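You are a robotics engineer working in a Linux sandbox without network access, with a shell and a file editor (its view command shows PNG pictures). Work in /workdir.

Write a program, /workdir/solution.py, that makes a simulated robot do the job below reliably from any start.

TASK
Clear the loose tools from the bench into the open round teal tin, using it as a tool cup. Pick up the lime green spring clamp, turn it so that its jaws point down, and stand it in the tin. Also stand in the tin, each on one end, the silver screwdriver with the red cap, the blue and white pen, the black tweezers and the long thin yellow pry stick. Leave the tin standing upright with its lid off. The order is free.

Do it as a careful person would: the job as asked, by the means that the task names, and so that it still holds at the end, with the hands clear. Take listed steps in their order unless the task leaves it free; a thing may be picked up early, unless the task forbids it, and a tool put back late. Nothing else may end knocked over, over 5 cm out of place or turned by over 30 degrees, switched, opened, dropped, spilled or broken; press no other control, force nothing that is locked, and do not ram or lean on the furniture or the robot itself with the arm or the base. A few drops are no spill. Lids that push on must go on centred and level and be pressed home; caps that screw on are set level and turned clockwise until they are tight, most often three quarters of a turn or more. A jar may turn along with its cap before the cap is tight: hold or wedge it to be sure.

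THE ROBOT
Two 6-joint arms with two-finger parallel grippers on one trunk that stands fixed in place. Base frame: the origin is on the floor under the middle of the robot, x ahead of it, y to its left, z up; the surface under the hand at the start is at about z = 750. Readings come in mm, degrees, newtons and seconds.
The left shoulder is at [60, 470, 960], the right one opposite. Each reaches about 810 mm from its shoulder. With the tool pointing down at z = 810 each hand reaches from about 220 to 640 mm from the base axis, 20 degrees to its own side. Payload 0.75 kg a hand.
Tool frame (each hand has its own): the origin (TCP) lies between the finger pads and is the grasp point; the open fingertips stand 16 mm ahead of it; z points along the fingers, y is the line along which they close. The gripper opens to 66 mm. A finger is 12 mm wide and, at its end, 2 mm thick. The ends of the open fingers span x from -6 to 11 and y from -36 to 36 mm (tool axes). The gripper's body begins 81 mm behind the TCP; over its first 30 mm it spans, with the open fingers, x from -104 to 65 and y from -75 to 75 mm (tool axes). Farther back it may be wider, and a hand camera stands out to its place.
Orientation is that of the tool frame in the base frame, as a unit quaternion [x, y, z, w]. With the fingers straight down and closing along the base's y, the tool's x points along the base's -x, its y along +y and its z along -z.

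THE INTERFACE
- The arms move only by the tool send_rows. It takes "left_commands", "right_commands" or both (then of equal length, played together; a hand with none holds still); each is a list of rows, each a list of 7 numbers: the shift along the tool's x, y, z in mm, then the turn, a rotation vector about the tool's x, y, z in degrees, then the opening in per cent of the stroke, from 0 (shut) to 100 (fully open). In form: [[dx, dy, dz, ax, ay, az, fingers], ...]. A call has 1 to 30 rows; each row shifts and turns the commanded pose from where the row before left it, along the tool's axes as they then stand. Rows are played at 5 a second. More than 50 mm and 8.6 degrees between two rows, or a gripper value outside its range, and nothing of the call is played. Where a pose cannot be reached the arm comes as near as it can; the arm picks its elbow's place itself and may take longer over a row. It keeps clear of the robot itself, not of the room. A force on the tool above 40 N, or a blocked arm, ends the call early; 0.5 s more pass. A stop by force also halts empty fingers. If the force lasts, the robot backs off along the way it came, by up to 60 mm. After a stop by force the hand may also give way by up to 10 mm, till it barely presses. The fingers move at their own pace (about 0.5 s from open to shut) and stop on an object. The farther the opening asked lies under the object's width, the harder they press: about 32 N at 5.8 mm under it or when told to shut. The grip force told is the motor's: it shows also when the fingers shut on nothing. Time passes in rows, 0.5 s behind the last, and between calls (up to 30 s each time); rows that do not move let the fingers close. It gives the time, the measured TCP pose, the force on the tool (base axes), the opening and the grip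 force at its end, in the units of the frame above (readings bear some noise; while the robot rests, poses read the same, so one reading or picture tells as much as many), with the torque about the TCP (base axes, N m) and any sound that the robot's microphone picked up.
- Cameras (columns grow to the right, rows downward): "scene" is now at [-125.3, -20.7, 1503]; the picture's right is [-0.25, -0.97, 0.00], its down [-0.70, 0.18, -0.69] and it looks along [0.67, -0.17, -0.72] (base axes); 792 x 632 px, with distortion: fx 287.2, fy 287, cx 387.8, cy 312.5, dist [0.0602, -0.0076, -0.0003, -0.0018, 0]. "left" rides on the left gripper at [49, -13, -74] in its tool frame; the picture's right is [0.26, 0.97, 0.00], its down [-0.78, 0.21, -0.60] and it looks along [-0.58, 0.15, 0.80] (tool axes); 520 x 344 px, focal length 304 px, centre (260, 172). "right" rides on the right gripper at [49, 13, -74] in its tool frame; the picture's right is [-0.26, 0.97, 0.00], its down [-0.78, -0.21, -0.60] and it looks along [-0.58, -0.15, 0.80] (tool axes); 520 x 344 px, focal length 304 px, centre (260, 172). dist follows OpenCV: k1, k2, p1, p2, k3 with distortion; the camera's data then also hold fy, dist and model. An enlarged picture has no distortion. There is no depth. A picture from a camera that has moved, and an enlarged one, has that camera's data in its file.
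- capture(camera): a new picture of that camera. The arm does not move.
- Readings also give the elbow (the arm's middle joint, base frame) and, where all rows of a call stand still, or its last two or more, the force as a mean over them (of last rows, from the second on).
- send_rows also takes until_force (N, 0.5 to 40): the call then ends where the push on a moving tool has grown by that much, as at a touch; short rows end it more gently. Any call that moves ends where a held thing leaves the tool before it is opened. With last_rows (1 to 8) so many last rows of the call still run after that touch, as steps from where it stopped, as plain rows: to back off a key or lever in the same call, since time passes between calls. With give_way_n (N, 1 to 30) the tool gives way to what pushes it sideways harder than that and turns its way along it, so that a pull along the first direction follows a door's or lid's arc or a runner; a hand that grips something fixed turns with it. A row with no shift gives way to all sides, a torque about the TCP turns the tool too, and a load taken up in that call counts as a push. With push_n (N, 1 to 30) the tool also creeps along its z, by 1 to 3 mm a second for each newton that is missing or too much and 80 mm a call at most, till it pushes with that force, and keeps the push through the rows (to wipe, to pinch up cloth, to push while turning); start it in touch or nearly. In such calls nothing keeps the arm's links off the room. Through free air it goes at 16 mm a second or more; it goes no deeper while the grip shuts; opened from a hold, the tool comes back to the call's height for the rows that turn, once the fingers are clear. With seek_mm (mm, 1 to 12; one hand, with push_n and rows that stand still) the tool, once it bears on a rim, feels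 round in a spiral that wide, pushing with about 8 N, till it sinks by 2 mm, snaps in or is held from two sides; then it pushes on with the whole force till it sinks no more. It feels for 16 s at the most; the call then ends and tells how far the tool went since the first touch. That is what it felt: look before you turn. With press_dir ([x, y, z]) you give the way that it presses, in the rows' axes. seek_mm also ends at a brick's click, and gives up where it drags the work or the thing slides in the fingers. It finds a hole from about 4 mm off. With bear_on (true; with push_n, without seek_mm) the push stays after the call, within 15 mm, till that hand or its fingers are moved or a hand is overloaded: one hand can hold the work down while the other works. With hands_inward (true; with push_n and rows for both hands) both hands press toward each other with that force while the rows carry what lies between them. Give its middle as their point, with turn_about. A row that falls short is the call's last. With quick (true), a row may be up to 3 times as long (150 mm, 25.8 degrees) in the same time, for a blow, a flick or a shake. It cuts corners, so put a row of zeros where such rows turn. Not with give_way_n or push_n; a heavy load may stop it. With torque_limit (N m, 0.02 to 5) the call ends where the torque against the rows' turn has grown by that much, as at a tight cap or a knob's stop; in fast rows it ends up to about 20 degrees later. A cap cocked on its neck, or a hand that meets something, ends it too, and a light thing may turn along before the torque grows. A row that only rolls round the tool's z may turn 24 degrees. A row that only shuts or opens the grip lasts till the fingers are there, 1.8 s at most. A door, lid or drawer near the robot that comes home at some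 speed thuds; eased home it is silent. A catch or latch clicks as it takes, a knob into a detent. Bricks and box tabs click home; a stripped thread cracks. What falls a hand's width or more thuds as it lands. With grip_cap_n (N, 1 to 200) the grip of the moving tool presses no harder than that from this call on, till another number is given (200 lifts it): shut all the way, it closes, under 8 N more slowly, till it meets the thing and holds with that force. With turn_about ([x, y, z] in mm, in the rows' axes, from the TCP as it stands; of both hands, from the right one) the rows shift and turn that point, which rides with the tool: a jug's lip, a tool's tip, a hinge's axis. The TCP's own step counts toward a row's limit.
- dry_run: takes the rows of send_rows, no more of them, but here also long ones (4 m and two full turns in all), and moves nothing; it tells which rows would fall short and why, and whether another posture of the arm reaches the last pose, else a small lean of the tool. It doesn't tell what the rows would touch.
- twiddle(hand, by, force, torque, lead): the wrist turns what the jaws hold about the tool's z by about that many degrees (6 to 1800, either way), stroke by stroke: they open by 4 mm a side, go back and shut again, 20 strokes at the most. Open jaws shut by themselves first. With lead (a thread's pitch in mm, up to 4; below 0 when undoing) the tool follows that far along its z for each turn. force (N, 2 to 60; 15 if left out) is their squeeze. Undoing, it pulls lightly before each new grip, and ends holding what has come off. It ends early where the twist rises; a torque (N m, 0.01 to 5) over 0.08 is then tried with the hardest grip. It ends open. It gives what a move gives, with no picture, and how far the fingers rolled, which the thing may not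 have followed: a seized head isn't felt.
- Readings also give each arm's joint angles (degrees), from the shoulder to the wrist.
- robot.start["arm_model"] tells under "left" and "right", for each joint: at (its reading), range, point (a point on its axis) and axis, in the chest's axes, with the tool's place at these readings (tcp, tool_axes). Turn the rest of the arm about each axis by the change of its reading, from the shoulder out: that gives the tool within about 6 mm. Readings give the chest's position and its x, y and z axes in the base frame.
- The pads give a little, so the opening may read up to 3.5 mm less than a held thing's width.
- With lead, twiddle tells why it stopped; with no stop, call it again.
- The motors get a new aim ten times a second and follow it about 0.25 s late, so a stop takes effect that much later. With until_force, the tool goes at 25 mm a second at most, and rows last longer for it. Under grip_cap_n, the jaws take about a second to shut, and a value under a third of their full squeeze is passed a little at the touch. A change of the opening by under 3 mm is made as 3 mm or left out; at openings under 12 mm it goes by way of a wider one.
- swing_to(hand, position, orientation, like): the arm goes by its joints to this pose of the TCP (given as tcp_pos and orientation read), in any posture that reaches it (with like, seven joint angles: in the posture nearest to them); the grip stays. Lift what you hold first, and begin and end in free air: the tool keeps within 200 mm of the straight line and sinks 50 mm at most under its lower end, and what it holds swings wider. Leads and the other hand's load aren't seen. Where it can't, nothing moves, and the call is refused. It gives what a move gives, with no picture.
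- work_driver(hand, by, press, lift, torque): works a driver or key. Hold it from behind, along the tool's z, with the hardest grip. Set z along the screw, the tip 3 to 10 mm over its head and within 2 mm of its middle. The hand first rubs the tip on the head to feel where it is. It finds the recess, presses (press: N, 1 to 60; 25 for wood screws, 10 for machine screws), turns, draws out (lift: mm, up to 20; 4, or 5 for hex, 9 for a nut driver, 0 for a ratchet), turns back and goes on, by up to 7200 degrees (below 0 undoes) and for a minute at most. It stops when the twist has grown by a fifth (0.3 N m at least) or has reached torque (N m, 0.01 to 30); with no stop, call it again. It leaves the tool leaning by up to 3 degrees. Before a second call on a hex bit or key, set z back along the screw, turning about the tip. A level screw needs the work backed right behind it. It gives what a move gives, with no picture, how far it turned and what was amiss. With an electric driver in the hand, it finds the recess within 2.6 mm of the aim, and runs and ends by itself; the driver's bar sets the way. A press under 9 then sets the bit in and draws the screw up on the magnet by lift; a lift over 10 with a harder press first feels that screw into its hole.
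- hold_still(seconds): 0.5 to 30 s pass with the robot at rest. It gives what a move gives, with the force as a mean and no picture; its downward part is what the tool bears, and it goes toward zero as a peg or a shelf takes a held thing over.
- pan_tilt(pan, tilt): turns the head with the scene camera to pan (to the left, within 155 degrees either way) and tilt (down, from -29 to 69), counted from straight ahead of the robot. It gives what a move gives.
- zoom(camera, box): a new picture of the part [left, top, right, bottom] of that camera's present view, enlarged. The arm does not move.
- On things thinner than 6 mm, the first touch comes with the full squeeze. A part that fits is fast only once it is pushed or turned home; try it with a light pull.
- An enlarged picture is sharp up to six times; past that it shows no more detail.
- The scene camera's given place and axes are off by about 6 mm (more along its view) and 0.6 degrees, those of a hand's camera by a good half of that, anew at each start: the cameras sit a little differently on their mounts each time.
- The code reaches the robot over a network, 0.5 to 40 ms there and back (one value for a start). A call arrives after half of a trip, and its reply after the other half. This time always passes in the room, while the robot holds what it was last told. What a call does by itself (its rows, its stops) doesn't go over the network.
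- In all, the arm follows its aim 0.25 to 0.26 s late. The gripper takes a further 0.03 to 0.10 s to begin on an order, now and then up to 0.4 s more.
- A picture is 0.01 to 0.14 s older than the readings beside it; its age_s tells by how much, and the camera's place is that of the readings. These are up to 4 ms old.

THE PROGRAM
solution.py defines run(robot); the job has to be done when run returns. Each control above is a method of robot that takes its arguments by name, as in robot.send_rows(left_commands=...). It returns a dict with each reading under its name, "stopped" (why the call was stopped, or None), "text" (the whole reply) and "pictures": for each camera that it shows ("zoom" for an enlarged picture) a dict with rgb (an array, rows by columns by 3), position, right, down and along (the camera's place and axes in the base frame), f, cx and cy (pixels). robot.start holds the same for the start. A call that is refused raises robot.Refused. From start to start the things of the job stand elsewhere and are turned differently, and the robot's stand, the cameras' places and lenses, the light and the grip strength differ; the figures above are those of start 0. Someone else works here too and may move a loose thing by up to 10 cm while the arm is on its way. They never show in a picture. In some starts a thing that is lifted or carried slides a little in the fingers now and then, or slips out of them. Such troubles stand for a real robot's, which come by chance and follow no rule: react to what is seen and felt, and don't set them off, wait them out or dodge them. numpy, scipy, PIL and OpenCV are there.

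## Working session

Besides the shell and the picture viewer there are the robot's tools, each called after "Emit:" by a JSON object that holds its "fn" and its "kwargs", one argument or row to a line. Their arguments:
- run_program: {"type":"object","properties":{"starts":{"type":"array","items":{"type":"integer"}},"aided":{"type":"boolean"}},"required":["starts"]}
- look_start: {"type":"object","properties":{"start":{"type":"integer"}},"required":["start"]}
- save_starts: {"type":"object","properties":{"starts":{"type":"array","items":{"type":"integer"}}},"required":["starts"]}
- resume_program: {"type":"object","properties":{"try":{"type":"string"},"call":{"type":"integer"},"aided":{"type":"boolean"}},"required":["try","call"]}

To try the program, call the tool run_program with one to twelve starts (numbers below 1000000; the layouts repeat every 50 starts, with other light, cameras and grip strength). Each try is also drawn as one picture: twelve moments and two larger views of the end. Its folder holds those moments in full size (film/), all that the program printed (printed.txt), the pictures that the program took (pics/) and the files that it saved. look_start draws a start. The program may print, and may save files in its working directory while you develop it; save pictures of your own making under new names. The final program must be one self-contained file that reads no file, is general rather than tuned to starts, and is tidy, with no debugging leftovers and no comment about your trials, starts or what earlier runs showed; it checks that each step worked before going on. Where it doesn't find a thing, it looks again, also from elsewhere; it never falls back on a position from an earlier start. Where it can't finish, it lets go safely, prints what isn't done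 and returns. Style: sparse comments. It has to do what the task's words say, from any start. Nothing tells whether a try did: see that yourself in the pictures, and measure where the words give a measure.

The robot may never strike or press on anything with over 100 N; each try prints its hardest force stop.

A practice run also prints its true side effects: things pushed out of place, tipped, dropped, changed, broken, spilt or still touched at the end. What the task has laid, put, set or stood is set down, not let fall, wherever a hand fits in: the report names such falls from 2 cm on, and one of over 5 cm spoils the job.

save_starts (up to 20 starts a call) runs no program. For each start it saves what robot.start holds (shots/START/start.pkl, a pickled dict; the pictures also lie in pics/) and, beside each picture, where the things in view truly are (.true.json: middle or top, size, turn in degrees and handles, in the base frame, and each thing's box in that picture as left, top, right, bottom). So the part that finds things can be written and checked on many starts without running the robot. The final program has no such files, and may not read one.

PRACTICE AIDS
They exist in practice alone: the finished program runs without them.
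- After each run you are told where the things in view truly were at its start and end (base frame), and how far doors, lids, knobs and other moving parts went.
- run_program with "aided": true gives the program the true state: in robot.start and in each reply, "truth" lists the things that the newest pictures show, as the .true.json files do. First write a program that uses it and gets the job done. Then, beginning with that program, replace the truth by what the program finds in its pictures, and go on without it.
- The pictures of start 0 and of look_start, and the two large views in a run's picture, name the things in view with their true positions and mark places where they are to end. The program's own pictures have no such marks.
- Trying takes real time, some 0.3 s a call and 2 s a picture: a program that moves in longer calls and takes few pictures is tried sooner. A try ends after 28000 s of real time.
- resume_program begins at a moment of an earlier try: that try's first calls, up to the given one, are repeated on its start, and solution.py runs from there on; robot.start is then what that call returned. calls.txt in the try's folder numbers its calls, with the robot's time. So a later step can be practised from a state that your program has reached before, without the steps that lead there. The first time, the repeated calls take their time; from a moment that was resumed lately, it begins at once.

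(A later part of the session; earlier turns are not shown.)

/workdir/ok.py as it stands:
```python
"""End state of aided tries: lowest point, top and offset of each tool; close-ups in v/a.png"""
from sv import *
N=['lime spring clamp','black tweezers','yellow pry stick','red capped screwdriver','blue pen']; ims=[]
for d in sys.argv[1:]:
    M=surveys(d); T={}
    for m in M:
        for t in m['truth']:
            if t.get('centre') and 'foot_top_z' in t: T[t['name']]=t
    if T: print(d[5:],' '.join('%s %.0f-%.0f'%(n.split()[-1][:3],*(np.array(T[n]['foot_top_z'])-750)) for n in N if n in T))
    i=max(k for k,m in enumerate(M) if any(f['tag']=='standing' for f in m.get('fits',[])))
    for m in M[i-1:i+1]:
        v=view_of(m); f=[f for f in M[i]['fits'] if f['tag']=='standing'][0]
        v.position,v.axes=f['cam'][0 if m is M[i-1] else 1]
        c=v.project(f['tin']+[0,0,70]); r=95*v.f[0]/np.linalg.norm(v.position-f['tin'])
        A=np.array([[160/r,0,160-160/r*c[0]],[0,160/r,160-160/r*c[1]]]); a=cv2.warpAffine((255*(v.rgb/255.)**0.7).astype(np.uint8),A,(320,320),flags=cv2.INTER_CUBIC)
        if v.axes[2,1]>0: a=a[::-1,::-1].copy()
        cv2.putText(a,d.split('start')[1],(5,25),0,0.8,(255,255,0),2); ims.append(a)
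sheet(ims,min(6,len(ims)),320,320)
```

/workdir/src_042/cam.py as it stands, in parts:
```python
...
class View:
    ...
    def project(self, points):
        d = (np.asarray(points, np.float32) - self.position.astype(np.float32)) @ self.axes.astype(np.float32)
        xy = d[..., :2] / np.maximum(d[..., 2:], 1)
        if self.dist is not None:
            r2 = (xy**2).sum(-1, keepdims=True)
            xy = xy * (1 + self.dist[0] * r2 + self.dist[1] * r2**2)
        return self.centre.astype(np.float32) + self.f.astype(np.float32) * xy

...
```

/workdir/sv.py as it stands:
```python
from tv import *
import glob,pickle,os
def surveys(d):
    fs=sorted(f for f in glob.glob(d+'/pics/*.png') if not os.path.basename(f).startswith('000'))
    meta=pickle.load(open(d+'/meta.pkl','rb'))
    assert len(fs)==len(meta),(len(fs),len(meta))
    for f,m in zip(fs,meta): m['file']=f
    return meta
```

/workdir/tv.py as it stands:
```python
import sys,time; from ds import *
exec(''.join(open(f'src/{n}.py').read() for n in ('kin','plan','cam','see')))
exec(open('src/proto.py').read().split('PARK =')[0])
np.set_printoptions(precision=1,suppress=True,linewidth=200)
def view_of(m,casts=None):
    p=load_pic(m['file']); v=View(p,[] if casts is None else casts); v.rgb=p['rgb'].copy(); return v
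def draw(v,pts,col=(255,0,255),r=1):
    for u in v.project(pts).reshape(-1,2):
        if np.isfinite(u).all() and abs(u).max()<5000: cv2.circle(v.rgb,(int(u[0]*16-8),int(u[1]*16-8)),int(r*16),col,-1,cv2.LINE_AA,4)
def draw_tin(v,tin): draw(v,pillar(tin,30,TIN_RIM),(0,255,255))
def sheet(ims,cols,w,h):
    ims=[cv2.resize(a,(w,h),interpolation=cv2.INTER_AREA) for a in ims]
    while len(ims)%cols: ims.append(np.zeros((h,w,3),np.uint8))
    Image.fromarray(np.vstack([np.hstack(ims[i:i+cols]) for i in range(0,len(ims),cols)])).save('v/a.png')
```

Emit:
{"fn": "run_program", "kwargs": {
  "starts": [4,7,12,15,19,23,27,31],
  "aided": true
}}

```text
start 4: the program ran to its end; ended at 548 s after 454 calls; force stops 0; side effects: none; picture: runs/044_start4/film.png
truly, at the start (base frame, mm): lime spring clamp middle [523.0, -205.0, 755.0], turned -126.0 degrees; teal tin top [555.0, 61.0, 754.0], turned -148.0 degrees; red capped screwdriver middle [405.0, 115.0, 755.0], turned -9.0 degrees; blue pen middle [425.0, -247.0, 755.0], turned 43.0 degrees; black tweezers middle [591.0, 216.0, 754.0], turned 159.0 degrees; yellow pry stick middle [391.0, 343.0, 752.0], turned 45.0 degrees; red capped screwdriver swivel middle [469.0, 105.0, 755.0], turned to -0.0 degrees (shut 0.0, open 360.0); teal tin lid middle [550.0, 330.0, 755.0], turned -90.0 degrees; teal tin middle [555.0, 61.0, 781.0], turned -148.0 degrees; black tweezers leg middle [593.0, 220.0, 754.0], turned to -0.0 degrees (shut 0.0, open 4.0); clamp arm middle [510.0, -196.0, 755.0], turned to -0.0 degrees (shut 0.0, open 28.0); heating plate switch middle [663.0, 260.0, 782.0], turned to -9.0 degrees (shut -9.0, open 9.0); heat dial middle [653.0, 114.0, 779.0], turned to 0.0 degrees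 (shut 0.0, open 180.0); shielded earpiece speaker middle [647.0, 330.0, 754.0], turned -88.0 degrees; clear mixed flex bag middle [673.0, 332.0, 754.0]; slim earpiece speaker middle [675.0, 331.0, 753.0], turned -91.0 degrees
truly, at the end (base frame, mm): lime spring clamp middle [564.0, 53.0, 792.0], turned -73.0 degrees; teal tin top [555.0, 61.0, 754.0], turned -147.0 degrees; red capped screwdriver middle [570.0, 59.0, 803.0], turned -50.0 degrees; blue pen middle [564.0, 82.0, 815.0], turned 23.0 degrees; black tweezers middle [561.0, 72.0, 799.0], turned 26.0 degrees; yellow pry stick middle [540.0, 74.0, 805.0], turned 94.0 degrees; squeezed glue tube middle [498.0, 594.0, 757.0], turned -90.0 degrees; teal tin lid middle [550.0, 330.0, 755.0], turned -90.0 degrees; pink pick middle [592.0, 620.0, 761.0], turned -28.0 degrees; right white box middle [592.0, 631.0, 778.0], turned -93.0 degrees; blue test board middle [623.0, 494.0, 757.0], turned -45.0 degrees; white film scrap middle [522.0, 740.0, 763.0], turned -60.0 degrees; large foam tray middle [521.0, 748.0, 761.0], turned -95.0 degrees; removed phone display middle [624.0, 669.0, 807.0], turned -128.0 degrees; curing button middle [670.0, -490.0, 813.0], slid to -0.0 (shut 0.0, open 2.0); white tablet frame middle [511.0, 753.0, 753.0], turned -96.0 degrees
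truly, parts that move: red capped screwdriver swivel turns from 0 (shut) to 360 (open) degrees: -0 at the start, -0 to 4.9 on the way, 1.2 at the end; black tweezers leg turns from 0 (shut) to 4 (open) degrees: -0 at the start, -0 to 3.9 on the way, -0 at the end; clamp arm turns from 0 (shut) to 28 (open) degrees: -0 at the start, -0 to 28 on the way, -0 at the end; heating plate switch turns from -9 (shut) to 9 (open) degrees: -9 at the start, -9 to -9 on the way, -9 at the end; heat dial turns from 0 (shut) to 180 (open) degrees: 0 at the start, 0 to 0 on the way, 0 at the end; curing button slides from 0 (shut) to 2 (open) mm: -0 at the start, -0 to -0 on the way, -0 at the end; cleaner start button slides from 0 (shut) to 2 (open) mm: -0 at the start, -0 to -0 on the way, -0 at the end; test button slides from 0 (shut) to 2 (open) mm: -0 at the start, -0 to -0 on the way, -0 at the end

start 7: the program ran to its end; ended at 519 s after 427 calls; force stops 0; side effects: none; picture: runs/044_start7/film.png
truly, at the start (base frame, mm): lime spring clamp middle [525.0, -204.0, 755.0], turned -127.0 degrees; teal tin top [575.0, 180.0, 754.0], turned -75.0 degrees; red capped screwdriver middle [419.0, 81.0, 755.0], turned 141.0 degrees; blue pen middle [482.0, -84.0, 755.0], turned -57.0 degrees; black tweezers middle [368.0, 215.0, 754.0], turned -113.0 degrees; yellow pry stick middle [444.0, 320.0, 752.0], turned 102.0 degrees; black tweezers leg middle [364.0, 217.0, 754.0], turned to -0.0 degrees (shut 0.0, open 4.0); red capped screwdriver swivel middle [368.0, 122.0, 755.0], turned to -0.0 degrees (shut 0.0, open 360.0); teal tin middle [575.0, 180.0, 781.0], turned -75.0 degrees; teal tin lid middle [550.0, 330.0, 755.0], turned -90.0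 degrees; heating plate switch middle [663.0, 260.0, 782.0], turned to -9.0 degrees (shut -9.0, open 9.0); curing button middle [670.0, -490.0, 813.0], slid to -0.0 (shut 0.0, open 2.0); heat dial middle [653.0, 114.0, 779.0], turned to 0.0 degrees (shut 0.0, open 180.0); shielded earpiece speaker middle [647.0, 330.0, 754.0], turned -88.0 degrees; yellow microfibre cloth middle [698.0, -612.0, 751.0], its own corners [[616.0, -533.0, 751.0], [619.0, -690.0, 751.0], [776.0, -689.0, 751.0], [773.0, -532.0, 751.0]], 100% lying open
truly, at the end (base frame, mm): lime spring clamp middle [588.0, 172.0, 792.0], turned -79.0 degrees; teal tin top [575.0, 180.0, 754.0], turned -75.0 degrees; red capped screwdriver middle [561.0, 189.0, 804.0], turned 104.0 degrees; blue pen middle [594.0, 190.0, 813.0], turned 162.0 degrees; black tweezers middle [584.0, 180.0, 799.0], turned 174.0 degrees; yellow pry stick middle [583.0, 199.0, 807.0], turned 17.0 degrees; squeezed glue tube middle [498.0, 594.0, 757.0], turned -90.0 degrees; teal tin lid middle [550.0, 330.0, 755.0], turned -90.0 degrees; red capped screwdriver swivel middle [552.0, 225.0, 857.0], turned to -29.3 degrees (shut 0.0, open 360.0); pink pick middle [592.0, 620.0, 761.0], turned -28.0 degrees; right white box middle [592.0, 632.0, 778.0], turned -93.0 degrees; blue test board middle [623.0, 494.0, 757.0], turned -44.0 degrees; white film scrap middle [521.0, 740.0, 763.0], turned -60.0 degrees; curing button middle [670.0, -490.0, 813.0], slid to -0.0 (shut 0.0, open 2.0); removed phone display middle [624.0, 669.0, 807.0], turned -128.0 degrees; large foam tray middle [521.0, 749.0, 761.0], turned -95.0 degrees
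truly, parts that move: black tweezers leg turns from 0 (shut) to 4 (open) degrees: -0 at the start, -0 to 3.9 on the way, -0 at the end; red capped screwdriver swivel turns from 0 (shut) to 360 (open) degrees: -0 at the start, -29.3 to 6.8 on the way, -29.3 at the end; heating plate switch turns from -9 (shut) to 9 (open) degrees: -9 at the start, -9 to -9 on the way, -9 at the end; curing button slides from 0 (shut) to 2 (open) mm: -0 at the start, -0 to -0 on the way, -0 at the end; heat dial turns from 0 (shut) to 180 (open) degrees: 0 at the start, 0 to 0 on the way, 0 at the end; clamp arm turns from 0 (shut) to 28 (open) degrees: -0 at the start, -0 to 28 on the way, -0 at the end; cleaner start button slides from 0 (shut) to 2 (open) mm: -0 at the start, -0 to -0 on the way, -0 at the end; cleaner lid turns from 0 (shut) to 105 (open) degrees: -0 at the start, -0 to -0 on the way, -0 at the end

start 12: the program ran to its end; ended at 546 s after 460 calls; force stops 0; side effects: none; picture: runs/044_start12/film.png
truly, at the start (base frame, mm): lime spring clamp middle [493.0, -3.0, 755.0], turned -1.0 degrees; teal tin top [507.0, 143.0, 754.0], turned -90.0 degrees; red capped screwdriver middle [348.0, 189.0, 755.0], turned -48.0 degrees; blue pen middle [387.0, -172.0, 755.0], turned 7.0 degrees; black tweezers middle [472.0, 193.0, 754.0], turned 0.0 degrees; yellow pry stick middle [374.0, 310.0, 752.0], turned 15.0 degrees; teal tin lid middle [500.0, 330.0, 755.0], turned -90.0 degrees; clamp arm middle [493.0, -20.0, 755.0], turned to -0.0 degrees (shut 0.0, open 28.0); shielded earpiece speaker middle [597.0, 330.0, 754.0], turned -88.0 degrees; heating plate switch middle [613.0, 260.0, 782.0], turned to -9.0 degrees (shut -9.0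, open 9.0); blue test board middle [573.0, 494.0, 757.0], turned -45.0 degrees; glue brush middle [570.0, -112.0, 754.0], turned -90.0 degrees; slim earpiece speaker middle [625.0, 331.0, 753.0], turned -91.0 degrees; clear mixed flex bag middle [623.0, 332.0, 754.0]; red capped screwdriver swivel middle [391.0, 141.0, 755.0], turned to -0.0 degrees (shut 0.0, open 360.0); test button middle [595.0, -25.0, 773.0], slid to -0.0 (shut 0.0, open 2.0)
truly, at the end (base frame, mm): lime spring clamp middle [521.0, 143.0, 792.0], turned -57.0 degrees; teal tin top [507.0, 147.0, 754.0], turned -84.0 degrees; red capped screwdriver middle [494.0, 156.0, 803.0], turned 104.0 degrees; blue pen middle [523.0, 160.0, 812.0], turned 175.0 degrees; black tweezers middle [517.0, 150.0, 799.0], turned -180.0 degrees; yellow pry stick middle [520.0, 167.0, 812.0], turned -5.0 degrees; squeezed glue tube middle [448.0, 594.0, 757.0], turned -90.0 degrees; teal tin lid middle [500.0, 330.0, 755.0], turned -90.0 degrees; pink pick middle [542.0, 620.0, 761.0], turned -28.0 degrees; right white box middle [542.0, 631.0, 778.0], turned -93.0 degrees; blue test board middle [573.0, 494.0, 757.0], turned -45.0 degrees; curing button middle [620.0, -490.0, 813.0], slid to -0.0 (shut 0.0, open 2.0); red capped screwdriver swivel middle [485.0, 194.0, 855.0], turned to -47.4 degrees (shut 0.0, open 360.0); removed phone display middle [574.0, 669.0, 807.0], turned -128.0 degrees; white film scrap middle [472.0, 740.0, 763.0], turned -60.0 degrees; glue pot lid middle [588.0, -353.0, 766.0], turned -90.0 degrees
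truly, parts that move: clamp arm turns from 0 (shut) to 28 (open) degrees: -0 at the start, -0 to 28 on the way, -0 at the end; heating plate switch turns from -9 (shut) to 9 (open) degrees: -9 at the start, -9 to -9 on the way, -9 at the end; red capped screwdriver swivel turns from 0 (shut) to 360 (open) degrees: -0 at the start, -47.4 to 4.6 on the way, -47.4 at the end; test button slides from 0 (shut) to 2 (open) mm: -0 at the start, -0 to -0 on the way, -0 at the end; curing button slides from 0 (shut) to 2 (open) mm: -0 at the start, -0 to -0 on the way, -0 at the end; heat dial turns from 0 (shut) to 180 (open) degrees: 0 at the start, 0 to 0 on the way, 0 at the end; black tweezers leg turns from 0 (shut) to 4 (open) degrees: -0 at the start, -0 to 3.9 on the way, -0 at the end; cleaner start button slides from 0 (shut) to 2 (open) mm: -0 at the start, -0 to -0 on the way, -0 at the end

start 15: the program ran to its end; ended at 468 s after 393 calls; force stops 0; side effects: none; picture: runs/044_start15/film.png
truly, at the start (base frame, mm): lime spring clamp middle [599.0, -165.0, 755.0], turned -85.0 degrees; teal tin top [529.0, 52.0, 754.0], turned 136.0 degrees; red capped screwdriver middle [428.0, 35.0, 755.0], turned 118.0 degrees; blue pen middle [431.0, -106.0, 755.0], turned -81.0 degrees; black tweezers middle [600.0, 171.0, 754.0], turned -50.0 degrees; yellow pry stick middle [439.0, 365.0, 752.0], turned 91.0 degrees; red capped screwdriver swivel middle [397.0, 92.0, 755.0], turned to -1.1 degrees (shut 0.0, open 360.0); teal tin lid middle [600.0, 330.0, 755.0], turned -90.0 degrees; black tweezers leg middle [596.0, 168.0, 754.0], turned to -0.0 degrees (shut 0.0, open 4.0); teal tin middle [529.0, 52.0, 781.0], turned 136.0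 degrees; heating plate switch middle [713.0, 260.0, 782.0], turned to -9.0 degrees (shut -9.0, open 9.0); shielded earpiece speaker middle [697.0, 330.0, 754.0], turned -88.0 degrees; clear mixed flex bag middle [723.0, 332.0, 754.0]; slim earpiece speaker middle [725.0, 331.0, 753.0], turned -91.0 degrees; heat dial middle [703.0, 114.0, 779.0], turned to 0.0 degrees (shut 0.0, open 180.0); blue test board middle [673.0, 494.0, 757.0], turned -44.0 degrees
truly, at the end (base frame, mm): lime spring clamp middle [520.0, 64.0, 793.0], turned 82.0 degrees; teal tin top [529.0, 50.0, 754.0], turned 136.0 degrees; red capped screwdriver middle [542.0, 48.0, 802.0], turned 16.0 degrees; blue pen middle [548.0, 41.0, 812.0], turned -163.0 degrees; black tweezers middle [538.0, 58.0, 798.0], turned -164.0 degrees; yellow pry stick middle [515.0, 44.0, 815.0], turned 121.0 degrees; small glue cap middle [475.0, 629.0, 751.0], turned -90.0 degrees; squeezed glue tube middle [548.0, 594.0, 757.0], turned -90.0 degrees; teal tin lid middle [600.0, 330.0, 755.0], turned -90.0 degrees; pink pick middle [642.0, 620.0, 761.0], turned -28.0 degrees; right white box middle [642.0, 632.0, 778.0], turned -93.0 degrees; large foam tray middle [571.0, 749.0, 761.0], turned -95.0 degrees; white tablet frame middle [561.0, 753.0, 753.0], turned -96.0 degrees
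truly, parts that move: red capped screwdriver swivel turns from 0 (shut) to 360 (open) degrees: -1.1 at the start, -2.7 to 20.7 on the way, 20.7 at the end; black tweezers leg turns from 0 (shut) to 4 (open) degrees: -0 at the start, -0 to 3.9 on the way, -0 at the end; heating plate switch turns from -9 (shut) to 9 (open) degrees: -9 at the start, -9 to -9 on the way, -9 at the end; heat dial turns from 0 (shut) to 180 (open) degrees: 0 at the start, 0 to 0 on the way, 0 at the end; clamp arm turns from 0 (shut) to 28 (open) degrees: -0 at the start, -0 to 28 on the way, -0 at the end; cleaner start button slides from 0 (shut) to 2 (open) mm: -0 at the start, -0 to -0 on the way, -0 at the end; test button slides from 0 (shut) to 2 (open) mm: -0 at the start, -0 to -0 on the way, -0 at the end; cleaner lid turns from 0 (shut) to 105 (open) degrees: -0 at the start, -0 to -0 on the way, -0 at the end

start 19: the program ran to its end; ended at 474 s after 419 calls; force stops 0; side effects: none; picture: runs/044_start19/film.png
truly, at the start (base frame, mm): lime spring clamp middle [564.0, -190.0, 755.0], turned 18.0 degrees; teal tin top [457.0, 22.0, 754.0], turned -84.0 degrees; red capped screwdriver middle [378.0, -18.0, 755.0], turned -77.0 degrees; blue pen middle [373.0, -190.0, 755.0], turned -107.0 degrees; black tweezers middle [496.0, 223.0, 754.0], turned 85.0 degrees; yellow pry stick middle [364.0, 209.0, 752.0], turned -77.0 degrees; red capped screwdriver swivel middle [393.0, -81.0, 755.0], turned to -0.0 degrees (shut 0.0, open 360.0); teal tin middle [457.0, 22.0, 781.0], turned -84.0 degrees; black tweezers leg middle [500.0, 222.0, 754.0], turned to -0.0 degrees (shut 0.0, open 4.0); clamp arm middle [570.0, -205.0, 755.0], turned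 to -0.0 degrees (shut 0.0, open 28.0); teal tin lid middle [550.0, 280.0, 755.0], turned -90.0 degrees; glue brush middle [620.0, -162.0, 754.0], turned -90.0 degrees; test button middle [645.0, -75.0, 773.0], slid to -0.0 (shut 0.0, open 2.0); heat dial middle [653.0, 64.0, 779.0], turned to 0.0 degrees (shut 0.0, open 180.0); heating plate switch middle [663.0, 210.0, 782.0], turned to -9.0 degrees (shut -9.0, open 9.0); logic board middle [635.0, -260.0, 751.0], turned -86.0 degrees
truly, at the end (base frame, mm): lime spring clamp middle [449.0, 37.0, 793.0], turned 62.0 degrees; teal tin top [457.0, 22.0, 754.0], turned -84.0 degrees; red capped screwdriver middle [469.0, 16.0, 802.0], turned 6.0 degrees; blue pen middle [473.0, 7.0, 813.0], turned -177.0 degrees; black tweezers middle [466.0, 23.0, 798.0], turned -174.0 degrees; yellow pry stick middle [453.0, 30.0, 813.0], turned 3.0 degrees; small glue cap middle [425.0, 579.0, 751.0], turned -90.0 degrees; squeezed glue tube middle [498.0, 544.0, 757.0], turned -90.0 degrees; pink pick middle [592.0, 570.0, 761.0], turned -28.0 degrees; right white box middle [592.0, 581.0, 778.0], turned -93.0 degrees; large foam tray middle [521.0, 698.0, 761.0], turned -95.0 degrees; white tablet frame middle [511.0, 703.0, 753.0], turned -96.0 degrees; removed phone display middle [624.0, 619.0, 807.0], turned -128.0 degrees; purple pick case middle [612.0, 558.0, 758.0], turned -93.0 degrees; teal tin lid middle [550.0, 280.0, 755.0], turned -90.0 degrees; blue test board middle [623.0, 444.0, 757.0], turned -45.0 degrees
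truly, parts that move: red capped screwdriver swivel turns from 0 (shut) to 360 (open) degrees: -0 at the start, -2.2 to 0.8 on the way, -2.2 at the end; black tweezers leg turns from 0 (shut) to 4 (open) degrees: -0 at the start, -0 to 3.9 on the way, -0 at the end; clamp arm turns from 0 (shut) to 28 (open) degrees: -0 at the start, -0 to 28 on the way, -0 at the end; test button slides from 0 (shut) to 2 (open) mm: -0 at the start, -0 to -0 on the way, -0 at the end; heat dial turns from 0 (shut) to 180 (open) degrees: 0 at the start, 0 to 0 on the way, 0 at the end; heating plate switch turns from -9 (shut) to 9 (open) degrees: -9 at the start, -9 to -9 on the way, -9 at the end; curing button slides from 0 (shut) to 2 (open) mm: -0 at the start, -0 to -0 on the way, -0 at the end; cleaner start button slides from 0 (shut) to 2 (open) mm: -0 at the start, -0 to -0 on the way, -0 at the end

start 23: the program ran to its end; ended at 471 s after 402 calls; force stops 0; side effects: none; picture: runs/044_start23/film.png
truly, at the start (base frame, mm): lime spring clamp middle [489.0, -62.0, 755.0], turned 35.0 degrees; teal tin top [570.0, -36.0, 754.0], turned -92.0 degrees; red capped screwdriver middle [455.0, 83.0, 755.0], turned 156.0 degrees; blue pen middle [437.0, -283.0, 755.0], turned 149.0 degrees; black tweezers middle [579.0, 150.0, 754.0], turned -61.0 degrees; yellow pry stick middle [464.0, 263.0, 752.0], turned 84.0 degrees; red capped screwdriver swivel middle [396.0, 109.0, 755.0], turned to -0.0 degrees (shut 0.0, open 360.0); teal tin lid middle [550.0, 280.0, 755.0], turned -90.0 degrees; black tweezers leg middle [575.0, 148.0, 754.0], turned to -0.0 degrees (shut 0.0, open 4.0); clamp arm middle [499.0, -75.0, 755.0], turned to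 -0.0 degrees (shut 0.0, open 28.0); heating plate switch middle [663.0, 210.0, 782.0], turned to -9.0 degrees (shut -9.0, open 9.0); teal tin middle [570.0, -36.0, 781.0], turned -92.0 degrees; shielded earpiece speaker middle [647.0, 280.0, 754.0], turned -88.0 degrees; heat dial middle [653.0, 64.0, 779.0], turned to 0.0 degrees (shut 0.0, open 180.0); clear mixed flex bag middle [673.0, 282.0, 754.0]; slim earpiece speaker middle [675.0, 281.0, 753.0], turned -91.0 degrees
truly, at the end (base frame, mm): lime spring clamp middle [569.0, -21.0, 792.0], turned 49.0 degrees; teal tin top [570.0, -36.0, 754.0], turned -92.0 degrees; red capped screwdriver middle [574.0, -29.0, 805.0], turned 32.0 degrees; blue pen middle [590.0, -46.0, 816.0], turned 20.0 degrees; black tweezers middle [582.0, -40.0, 802.0], turned -167.0 degrees; yellow pry stick middle [559.0, -53.0, 805.0], turned -80.0 degrees; small glue cap middle [425.0, 579.0, 751.0], turned -90.0 degrees; squeezed glue tube middle [498.0, 544.0, 757.0], turned -90.0 degrees; pink pick middle [592.0, 570.0, 761.0], turned -28.0 degrees; right white box middle [592.0, 581.0, 778.0], turned -93.0 degrees; large foam tray middle [521.0, 698.0, 761.0], turned -95.0 degrees; white tablet frame middle [511.0, 703.0, 753.0], turned -96.0 degrees; removed phone display middle [624.0, 619.0, 807.0], turned -128.0 degrees; purple pick case middle [612.0, 558.0, 758.0], turned -93.0 degrees; teal tin lid middle [550.0, 280.0, 755.0], turned -90.0 degrees; blue test board middle [623.0, 444.0, 757.0], turned -45.0 degrees
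truly, parts that move: red capped screwdriver swivel turns from 0 (shut) to 360 (open) degrees: -0 at the start, -7.4 to -0 on the way, -7.1 at the end; black tweezers leg turns from 0 (shut) to 4 (open) degrees: -0 at the start, -0 to 3.9 on the way, -0 at the end; clamp arm turns from 0 (shut) to 28 (open) degrees: -0 at the start, -0 to 28 on the way, -0 at the end; heating plate switch turns from -9 (shut) to 9 (open) degrees: -9 at the start, -9 to -9 on the way, -9 at the end; heat dial turns from 0 (shut) to 180 (open) degrees: 0 at the start, 0 to 0 on the way, 0 at the end; curing button slides from 0 (shut) to 2 (open) mm: -0 at the start, -0 to -0 on the way, -0 at the end; test button slides from 0 (shut) to 2 (open) mm: -0 at the start, -0 to -0 on the way, -0 at the end; cleaner lid turns from 0 (shut) to 105 (open) degrees: -0 at the start, -0 to -0 on the way, -0 at the end

start 27: the program ran to its end; ended at 494 s after 415 calls; force stops 0; side effects: none; picture: runs/044_start27/film.png
truly, at the start (base frame, mm): lime spring clamp middle [368.0, -5.0, 755.0], turned 53.0 degrees; teal tin top [478.0, -115.0, 754.0], turned -119.0 degrees; red capped screwdriver middle [321.0, 112.0, 755.0], turned 89.0 degrees; blue pen middle [404.0, -291.0, 755.0], turned 76.0 degrees; black tweezers middle [468.0, 99.0, 754.0], turned -137.0 degrees; yellow pry stick middle [363.0, 234.0, 752.0], turned -136.0 degrees; red capped screwdriver swivel middle [322.0, 177.0, 755.0], turned to -0.0 degrees (shut 0.0, open 360.0); black tweezers leg middle [465.0, 103.0, 754.0], turned to -0.0 degrees (shut 0.0, open 4.0); teal tin lid middle [500.0, 280.0, 755.0], turned -90.0 degrees; clamp arm middle [381.0, -14.0, 755.0], turned to -0.0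 degrees (shut 0.0, open 28.0); teal tin middle [478.0, -115.0, 781.0], turned -119.0 degrees; heating plate switch middle [613.0, 210.0, 782.0], turned to -9.0 degrees (shut -9.0, open 9.0); shielded earpiece speaker middle [597.0, 280.0, 754.0], turned -88.0 degrees; heat dial middle [603.0, 64.0, 779.0], turned to 0.0 degrees (shut 0.0, open 180.0); clear mixed flex bag middle [623.0, 282.0, 754.0]; slim earpiece speaker middle [625.0, 281.0, 753.0], turned -91.0 degrees
truly, at the end (base frame, mm): lime spring clamp middle [489.0, -125.0, 792.0], turned -83.0 degrees; teal tin top [478.0, -115.0, 754.0], turned -119.0 degrees; red capped screwdriver middle [483.0, -120.0, 805.0], turned -18.0 degrees; blue pen middle [496.0, -109.0, 810.0], turned 168.0 degrees; black tweezers middle [489.0, -116.0, 802.0], turned -11.0 degrees; yellow pry stick middle [497.0, -101.0, 814.0], turned -5.0 degrees; small glue cap middle [375.0, 579.0, 751.0], turned -90.0 degrees; squeezed glue tube middle [448.0, 544.0, 757.0], turned -90.0 degrees; pink pick middle [542.0, 570.0, 761.0], turned -28.0 degrees; right white box middle [542.0, 581.0, 778.0], turned -93.0 degrees; white film scrap middle [471.0, 690.0, 763.0], turned -60.0 degrees; removed phone display middle [574.0, 619.0, 807.0], turned -128.0 degrees; large foam tray middle [471.0, 698.0, 761.0], turned -95.0 degrees; purple pick case middle [562.0, 558.0, 758.0], turned -93.0 degrees; white tablet frame middle [461.0, 703.0, 753.0], turned -96.0 degrees; white film scrap middle [496.0, 689.0, 763.0], turned -62.0 degrees
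truly, parts that move: red capped screwdriver swivel turns from 0 (shut) to 360 (open) degrees: -0 at the start, -12.1 to 1.3 on the way, -12.1 at the end; black tweezers leg turns from 0 (shut) to 4 (open) degrees: -0 at the start, -0 to 3.9 on the way, -0 at the end; clamp arm turns from 0 (shut) to 28 (open) degrees: -0 at the start, -0 to 28 on the way, -0 at the end; heating plate switch turns from -9 (shut) to 9 (open) degrees: -9 at the start, -9 to -9 on the way, -9 at the end; heat dial turns from 0 (shut) to 180 (open) degrees: 0 at the start, 0 to 0 on the way, 0 at the end; curing button slides from 0 (shut) to 2 (open) mm: -0 at the start, -0 to -0 on the way, -0 at the end; test button slides from 0 (shut) to 2 (open) mm: -0 at the start, -0 to -0 on the way, -0 at the end; cleaner lid turns from 0 (shut) to 105 (open) degrees: -0 at the start, -0 to -0 on the way, -0 at the end

start 31: the program ran to its end; ended at 539 s after 440 calls; force stops 0; side effects: none; picture: runs/044_start31/film.png
truly, at the start (base frame, mm): lime spring clamp middle [405.0, 29.0, 755.0], turned 8.0 degrees; teal tin top [562.0, 107.0, 754.0], turned 101.0 degrees; red capped screwdriver middle [389.0, 161.0, 755.0], turned -105.0 degrees; blue pen middle [457.0, -109.0, 755.0], turned -141.0 degrees; black tweezers middle [499.0, 240.0, 754.0], turned 9.0 degrees; yellow pry stick middle [408.0, 416.0, 752.0], turned -64.0 degrees; clamp arm middle [407.0, 13.0, 755.0], turned to -0.0 degrees (shut 0.0, open 28.0); red capped screwdriver swivel middle [373.0, 99.0, 755.0], turned to -0.0 degrees (shut 0.0, open 360.0); black tweezers leg middle [499.0, 236.0, 754.0], turned to -0.0 degrees (shut 0.0, open 4.0); teal tin lid middle [550.0, 380.0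, 755.0], turned -90.0 degrees; teal tin middle [562.0, 107.0, 781.0], turned 101.0 degrees; glue brush middle [620.0, -62.0, 754.0], turned -90.0 degrees; test button middle [645.0, 25.0, 773.0], slid to -0.0 (shut 0.0, open 2.0); heating plate switch middle [663.0, 310.0, 782.0], turned to -9.0 degrees (shut -9.0, open 9.0); shielded earpiece speaker middle [647.0, 380.0, 754.0], turned -88.0 degrees; clear mixed flex bag middle [673.0, 382.0, 754.0]
truly, at the end (base frame, mm): lime spring clamp middle [572.0, 91.0, 792.0], turned -83.0 degrees; teal tin top [565.0, 103.0, 754.0], turned 94.0 degrees; red capped screwdriver middle [579.0, 106.0, 802.0], turned -26.0 degrees; blue pen middle [586.0, 112.0, 814.0], turned 151.0 degrees; black tweezers middle [575.0, 99.0, 802.0], turned 152.0 degrees; yellow pry stick middle [550.0, 116.0, 805.0], turned 95.0 degrees; squeezed glue tube middle [498.0, 644.0, 757.0], turned -90.0 degrees; teal tin lid middle [550.0, 380.0, 755.0], turned -90.0 degrees; blue test board middle [623.0, 544.0, 757.0], turned -45.0 degrees; pink pick middle [592.0, 670.0, 761.0], turned -28.0 degrees; curing button middle [670.0, -440.0, 813.0], slid to -0.0 (shut 0.0, open 2.0); right white box middle [592.0, 681.0, 778.0], turned -93.0 degrees; shielded earpiece speaker middle [647.0, 380.0, 754.0], turned -88.0 degrees; removed phone display middle [624.0, 719.0, 807.0], turned -128.0 degrees; large foam tray middle [521.0, 798.0, 761.0], turned -95.0 degrees
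truly, parts that move: clamp arm turns from 0 (shut) to 28 (open) degrees: -0 at the start, -0 to 28 on the way, -0 at the end; red capped screwdriver swivel turns from 0 (shut) to 360 (open) degrees: -0 at the start, -0.3 to 79.9 on the way, 79.7 at the end; black tweezers leg turns from 0 (shut) to 4 (open) degrees: -0 at the start, -0 to 3.9 on the way, -0 at the end; test button slides from 0 (shut) to 2 (open) mm: -0 at the start, -0 to -0 on the way, -0 at the end; heating plate switch turns from -9 (shut) to 9 (open) degrees: -9 at the start, -9 to -9 on the way, -9 at the end; curing button slides from 0 (shut) to 2 (open) mm: -0 at the start, -0 to -0 on the way, -0 at the end; heat dial turns from 0 (shut) to 180 (open) degrees: 0 at the start, 0 to 0 on the way, 0 at the end; cleaner start button slides from 0 (shut) to 2 (open) mm: -0 at the start, -0 to -0 on the way, -0 at the end
```

```bash
cd /workdir && python ev.py runs/044_*; python ok.py runs/044_*; for d in runs/044_*; do echo $d $(grep -E " way " $d/log.txt | awk '{print $NF}' | tr '\n' ' '); done
```

```text
044_start12 relay claR claL z8 tweL z7 scrL <226:held 0.17> z3 relay penR penL z7 stiL z7 t=545
044_start15 claR z6 tweL z4 scrL z8 penL z3 <299:scr 0.03> stiL <347:scr 0.06> z2 t=467
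044_start19 relay claR claR z8 tweL z1 scrR z7 penR z2 stiL <370:scr 0.06> z-3 <414:scr 0.06> t=473
044_start23 relay claR claR z9 tweL z1 scrL z-0 penR z-3 stiL z6 t=470
044_start27 claL z7 tweR z2 relay scrL scrR z9 penR z5 stiL z4 t=493
044_start31 relay claL claL z9 tweL z-1 <172:twe 0.06> <173:resync> scrL <220:twe 0.05> z6 relay penR penL z3 <361:scr 0.07> stiL z1 t=539
044_start4 relay claR claL z6 tweL z-3 relay scrL scrL z5 <287:scr -0.00> penR z5 stiL z2 t=548
044_start7 relay claR relay claR claL z8 tweL <151:held 0.23> z6 scrL z1 penL <297:twe 0.07> <300:held 0.22> z-1 <341:align 0.47> stiL <374:align 0.48> <377:held 0.19> <377:held 0.23> <416:nofeel> z-13 <422:align 0.45> <422:sti 0.06> t=518
044_start12 cla 4-80 twe 2-96 sti 3-120 scr 2-104 pen 1-124
044_start15 cla 4-81 twe 2-94 sti 4-125 scr 2-102 pen 2-123
044_start19 cla 4-81 twe 2-94 sti 4-122 scr 1-103 pen 1-126
044_start23 cla 4-80 twe 6-99 sti 3-108 scr 2-108 pen 2-130
044_start27 cla 4-80 twe 4-99 sti 3-125 scr 2-109 pen 1-119
044_start31 cla 3-80 twe 6-99 sti 3-107 scr 1-104 pen 1-127
044_start4 cla 4-81 twe 2-97 sti 3-108 scr 1-105 pen 2-129
044_start7 cla 4-81 twe 2-96 sti 3-111 scr 1-106 pen 1-125
runs/044_start12 99 99 26 11 48 40 8 0 7 3
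runs/044_start15 99 99 9 10 23 20 22 15 23 21
runs/044_start19 99 99 9 21 27 20 25 27 21 34
runs/044_start23 99 99 11 8 27 28 29 39 3 -4
runs/044_start27 99 99 8 23 36 41 16 9 17 14
runs/044_start31 99 99 24 41 11 19 30 39 31 36
runs/044_start4 99 99 22 29 20 14 20 18 21 17
runs/044_start7 99 99 25 15 49 49 11 13 12 7
```

View /workdir/v/a.png

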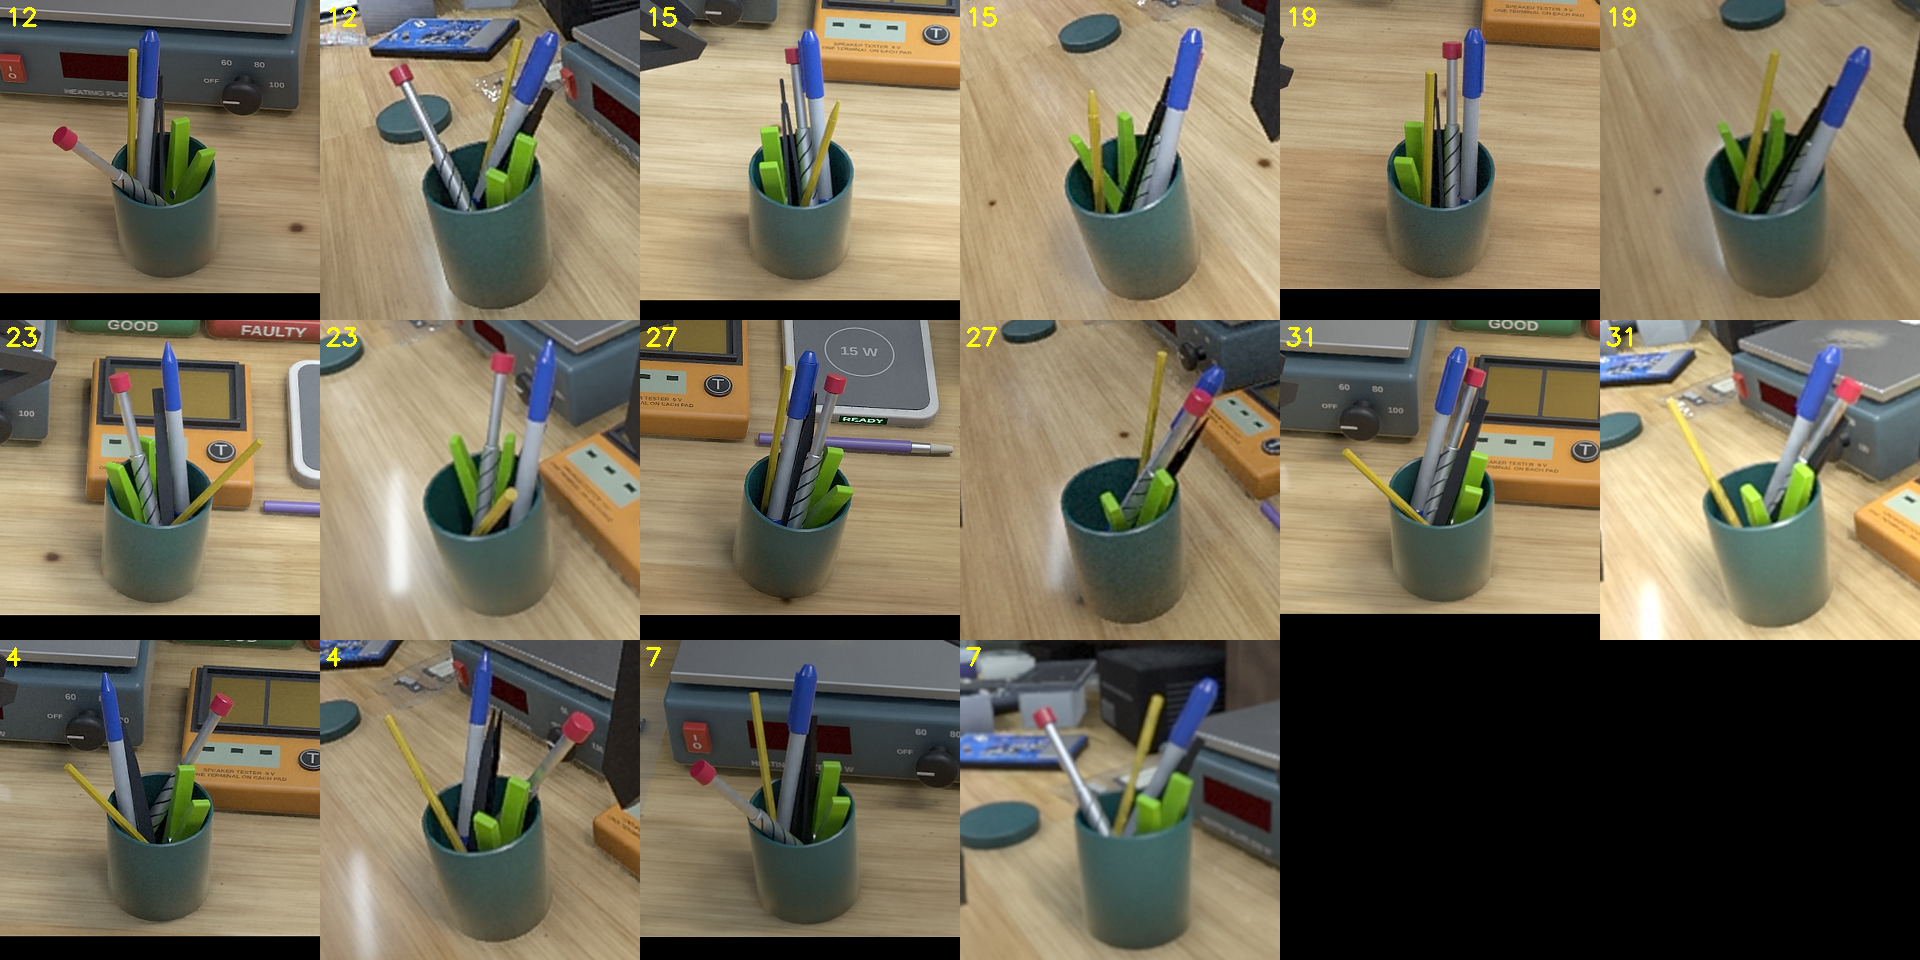

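```bash
cd /workdir && awk '$1>=336' runs/044_start7/log.txt | cut -c1-170; awk '$1>=377 && $1<=420' runs/044_start7/trace.txt | cut -c1-130 | awk 'NR%2==1'; ls runs/044_start7/pics | tail -12
```

```text
341   align 0.47 tin 0.57 [576.2 181.5] [-2.6 0.3 3.4] [1.1 1.8 10.4]
341     in clamp 0.91 [8.2 2.4 0.0] lean 18@-73
341     in tweezers 0.18 [-10.8 4.3 9.8] lean 17@-150
341     in screwdriver 0.16 [-5.0 -23.5 -0.2] lean 40@90
341     in pen 0.11 [1.3 14.9 0.7] lean 14@-151
346 SURVEY t=424 tin 0.25, tin 0.58, tin 0.12, tin 0.58, lid 0.44, lid 0.97, cla -0.13, twe 0.17, scr -1.00, pen -0.00, sti -1.00, cla -1.00, twe 0.22, scr -0.00, pen 0.0
346 PICK stick left [1.0 107.0 19.0 0.0 0.0 0.2] aside 0 fix [-13.1 5.0]
348   near 0.46 [-3.6 -4.7] -1.65
351   near 0.40 [-0.1 -1.7] -0.56
362   felt True [2.1 1.2 -18.4] astray [0.5 0.7] force [-0.3 1.5 10.5]
367   felt True [0.5 0.4 -0.1] astray [0.9 1.0] force [-4.2 5.9 19.1]
370   lifted 3.40 grip z -2.27
374   align 0.48 tin 0.57 [576.4 182.0] [-2.7 0.2 3.6] [1.6 2.5 10.8]
374     in clamp 0.91 [7.9 1.3 3.9] lean 17@-85
374     in tweezers 0.18 [-10.0 4.7 10.3] lean 18@-151
374     in screwdriver 0.15 [-4.5 -23.6 -0.4] lean 39@91
374     in pen 0.10 [0.8 15.7 0.9] lean 15@-148
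374   way [10.0 17.5] lean 10@-60 az -69 gap 12
377   held 0.19 [34.3 7.2 -7.4] 2.7 deg tin 0.52
377   held 0.23 [31.7 6.9 -17.7] 3.8 deg tin 0.52
377   way [5.0 15.0] lean 5@0 az -86 gap 7
381   held 0.35 [-14.2 9.9 4.0] 6.5 deg tin 0.53
382   online 1.69
416   felt False [-8.9 -1.5 -99.3] astray [0.7 -0.5] force [2.3 1.1 4.6]
416   DOWN [4.6 14.5 -13.4]
422   align 0.45 tin 0.53 [576.3 182.6] [-2.0 1.2 3.1] [1.2 2.0 10.6]
422     in clamp 0.91 [5.7 -0.5 -0.2] lean 16@-56
422     in tweezers 0.24 [-14.3 6.1 14.0] lean 29@-16
422     in screwdriver 0.14 [-4.9 -23.5 -1.2] lean 40@88
422     in pen 0.10 [2.0 15.8 0.7] lean 15@-146
422     in stick 0.06 [-1.2 16.1 0.6] lean 14@18
427 SURVEY t=518 tin 0.26, tin 0.53, tin 0.11, tin 0.53, lid 0.42, lid 0.97, cla -0.13, twe 0.17, scr -1.00, pen -1.00, sti -1.00, cla -1.00, twe 0.10, scr -0.00, pen 0.0
427 END t=518
378 l line<hold_at   p [568.6 207.7 1042.3] cmd-p [1.0 1.4 -1.8] F [-18.9 1.6 -1.9] w 3.4/0 g 33 q [  9  32  71  70  73 -93]
382 l line<hold_at   p [577.2 200.4 967.5] cmd-p [1.0 -1.5 -3.5] F [-18.4 3.7 0.5] w 3.4/0 g 33 q [  10   38   74   73   69 -103]
384 l feel<lower_in  p [576.1 199.2 964.3] cmd-p [-0.1 -0.7 -8.2] F [2.8 0.9 5.1] w 3.4/0 g 33 q [  10   38   75   74   69 -104]
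386 l feel<lower_in  p [574.8 198.5 957.2] cmd-p [0.6 -0.3 -7.0] F [-4.6 2.5 3.8] w 3.4/0 g 33 q [  10   39   75   74   69 -105]
388 l feel<lower_in  p [575.5 198.4 952.2] cmd-p [-0.4 0.2 -8.0] F [1.9 1.3 4.3] w 3.4/0 g 33 q [  10   39   75   74   69 -106]
390 l feel<lower_in  p [574.7 198.5 946.2] cmd-p [-0.3 0.6 -8.0] F [3.0 0.0 4.3] w 3.4/0 g 33 q [  10   40   76   75   68 -107]
392 l feel<lower_in  p [573.6 198.6 940.4] cmd-p [-0.0 0.9 -8.2] F [3.0 0.4 5.3] w 3.4/0 g 33 q [  10   40   76   75   68 -108]
394 l feel<lower_in  p [572.5 198.9 935.0] cmd-p [1.1 1.0 -8.8] F [2.7 0.2 5.5] w 3.4/0 g 33 q [  10   40   77   75   68 -108]
396 l feel<lower_in  p [572.2 199.0 928.5] cmd-p [1.3 1.1 -8.2] F [2.3 -0.6 3.8] w 3.4/0 g 33 q [  10   41   77   76   68 -110]
398 l feel<lower_in  p [572.4 198.7 921.9] cmd-p [1.0 1.5 -7.6] F [-1.5 0.9 4.1] w 3.4/0 g 33 q [  10   42   77   76   68 -110]
400 l feel<lower_in  p [572.7 198.7 917.1] cmd-p [-0.0 1.6 -8.8] F [3.1 1.4 5.0] w 3.4/0 g 32 q [  10   42   77   76   67 -111]
402 l feel<lower_in  p [571.3 199.0 911.4] cmd-p [0.1 1.7 -9.1] F [4.4 0.1 4.5] w 3.4/0 g 34 q [  10   43   78   77   67 -112]
404 l feel<lower_in  p [571.5 199.0 905.4] cmd-p [-0.7 1.9 -9.0] F [2.8 -0.2 4.9] w 3.4/0 g 33 q [  10   43   78   77   67 -113]
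406 l feel<lower_in  p [569.3 199.5 898.9] cmd-p [0.7 1.2 -8.5] F [4.0 0.7 5.2] w 3.4/0 g 33 q [  10   44   79   77   67 -114]
408 l feel<lower_in  p [570.1 199.3 892.4] cmd-p [0.1 1.1 -8.0] F [-2.6 1.9 4.0] w 3.4/0 g 33 q [  10   44   79   78   66 -114]
410 l feel<lower_in  p [570.0 199.2 886.8] cmd-p [-0.2 1.2 -8.4] F [3.6 0.7 4.4] w 3.4/0 g 33 q [  10   45   79   78   66 -115]
412 l feel<lower_in  p [569.7 199.3 881.2] cmd-p [-1.0 1.1 -8.7] F [3.2 -0.5 4.7] w 3.4/0 g 33 q [  10   45   79   79   66 -116]
414 l feel<lower_in  p [568.4 199.1 874.3] cmd-p [-1.1 1.4 -7.8] F [2.3 0.2 5.3] w 3.4/0 g 33 q [  10   46   80   79   66 -117]
416 l feel<lower_in  p [568.3 198.9 868.2] cmd-p [-1.8 1.9 -7.7] F [2.3 1.1 4.6] w 3.4/0 g 33 q [  10   47   80   79   66 -118]
418 l grip<stand     p [565.9 199.2 865.5] cmd-p [0.6 1.6 5.0] F [9.4 -0.9 -3.3] w 21.5/21 g 0 q [  10   47   80   79   66 -117]
420 l line<stand     p [562.1 267.3 951.6] cmd-p [0.5 1.8 16.1] F [-1.1 -0.9 -7.4] w 21.5/21 g 0 q [   2   36   82   73   75 -110]
420_right.json
420_right.png
461_zoom.json
461_zoom.png
462_right.json
462_right.png
465_scene.json
465_scene.png
466_zoom.json
466_zoom.png
467_zoom.json
467_zoom.png
```

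```bash
cd /workdir && head -30 mv.py; echo ----; head -30 mv2.py; echo ----; cat sv.py | head -50
```

```text
"""things that moved although not being picked"""
import sys,pickle,os,numpy as np
N={'red capped screwdriver':'screwdriver','blue pen':'pen','black tweezers':'tweezers','yellow pry stick':'stick','lime spring clamp':'clamp','teal tin':'tin','teal tin lid':'lid'}
for d in sys.argv[1:]:
    if not os.path.exists(d+'/meta.pkl'): continue
    M=pickle.load(open(d+'/meta.pkl','rb')); L=[l.split() for l in open(d+'/log.txt')]
    ev=[(int(w[0]),w[1],w[2] if len(w)>2 else '') for w in L if len(w)>1 and w[0].isdigit() and w[1] in('PICK','felt','SURVEY')]
    last={}; out=[]
    for m in M:
        for t in m.get('truth',[]):
            n=N.get(t.get('name'))
            if not n or 'centre' not in t: continue
            c=np.array(t['centre'])
            if n in last:
                n0,c0=last[n]; cur=None; touched=False
                for k,tag,w in ev:
                    if k>m['n']: break
                    if tag=='PICK': cur=w
                    if tag=='felt' and cur==n and k>=n0: touched=True
                if not touched and np.linalg.norm(c-c0)>6 and (c0[2]<760 or n=='tin'): out.append('%s %d-%d %s'%(n,n0,m['n'],c-c0))
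            last[n]=(m['n'],c)
    if out: print(d,out)
----
import sys,pickle,os,json,glob,numpy as np
N={'red capped screwdriver':'screwdriver','blue pen':'pen','black tweezers':'tweezers','yellow pry stick':'stick','lime spring clamp':'clamp','teal tin':'tin','teal tin lid':'lid'}
for d in sys.argv[1:]:
    if not os.path.exists(d+'/meta.pkl'): continue
    s=int(d.split('start')[-1])%50; T={}
    for f in glob.glob('shots/%d/pics/*.true.json'%s):
        J=json.load(open(f)); J=J if isinstance(J,list) else J.get('things',J.get('truth'))
        for t in J:
            if 'centre' in t: T[t['name']]=np.array(t['centre'])
    M=pickle.load(open(d+'/meta.pkl','rb')); out=[]; seen=set()
    for m in M[:3]:
        for t in m.get('truth',[]):
            if t.get('name') in T and 'centre' in t and t['name'] in N and t['name'] not in seen:
                seen.add(t['name']); e=np.array(t['centre'])-T[t['name']]
                if np.linalg.norm(e)>4: out.append((t['name'],e))
    if out: print(d,len(seen),out)
----
from tv import *
import glob,pickle,os
def surveys(d):
    fs=sorted(f for f in glob.glob(d+'/pics/*.png') if not os.path.basename(f).startswith('000'))
    meta=pickle.load(open(d+'/meta.pkl','rb'))
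    assert len(fs)==len(meta),(len(fs),len(meta))
    for f,m in zip(fs,meta): m['file']=f
    return meta
```

```bash
cd /workdir && cat > t43.py <<'EOF'
"""Overlay of held fits: prior in green, found in red."""
from sv import *
d=sys.argv[1]; ns=[int(a) for a in sys.argv[2:]]; M=surveys(d); ims=[]
for i,m in enumerate(M):
    if m['n'] in ns:
        F=[f for f in m.get('fits',[]) if f['tag']=='held']
        for k,mm in enumerate(M[i-1:i+1]):
            v=view_of(mm); v.position,v.axes=F[0]['cam'][k]
            a=(255*(v.rgb/255.)**0.7).astype(np.uint8)
            s=640/max(a.shape[:2]); a=cv2.resize(a,None,fx=s,fy=s,interpolation=cv2.INTER_CUBIC)
            for t,c in [(F[0]['prior'],(0,255,0))]+[(f['tool'],c) for f,c in zip(F,((255,0,0),(255,0,255)))]:
                for p in v.project(t['foot']+np.array([[0],[60],[124]])*t['rise']): cv2.circle(a,tuple((p*s).astype(int).tolist()),4,c,1)
            b=np.zeros((640,640,3),np.uint8); b[:a.shape[0],:a.shape[1]]=a; ims.append(b)
sheet(ims,min(4,len(ims)),640,640)
EOF
python t43.py runs/044_start7 377 381
```

```text
(no output)
```

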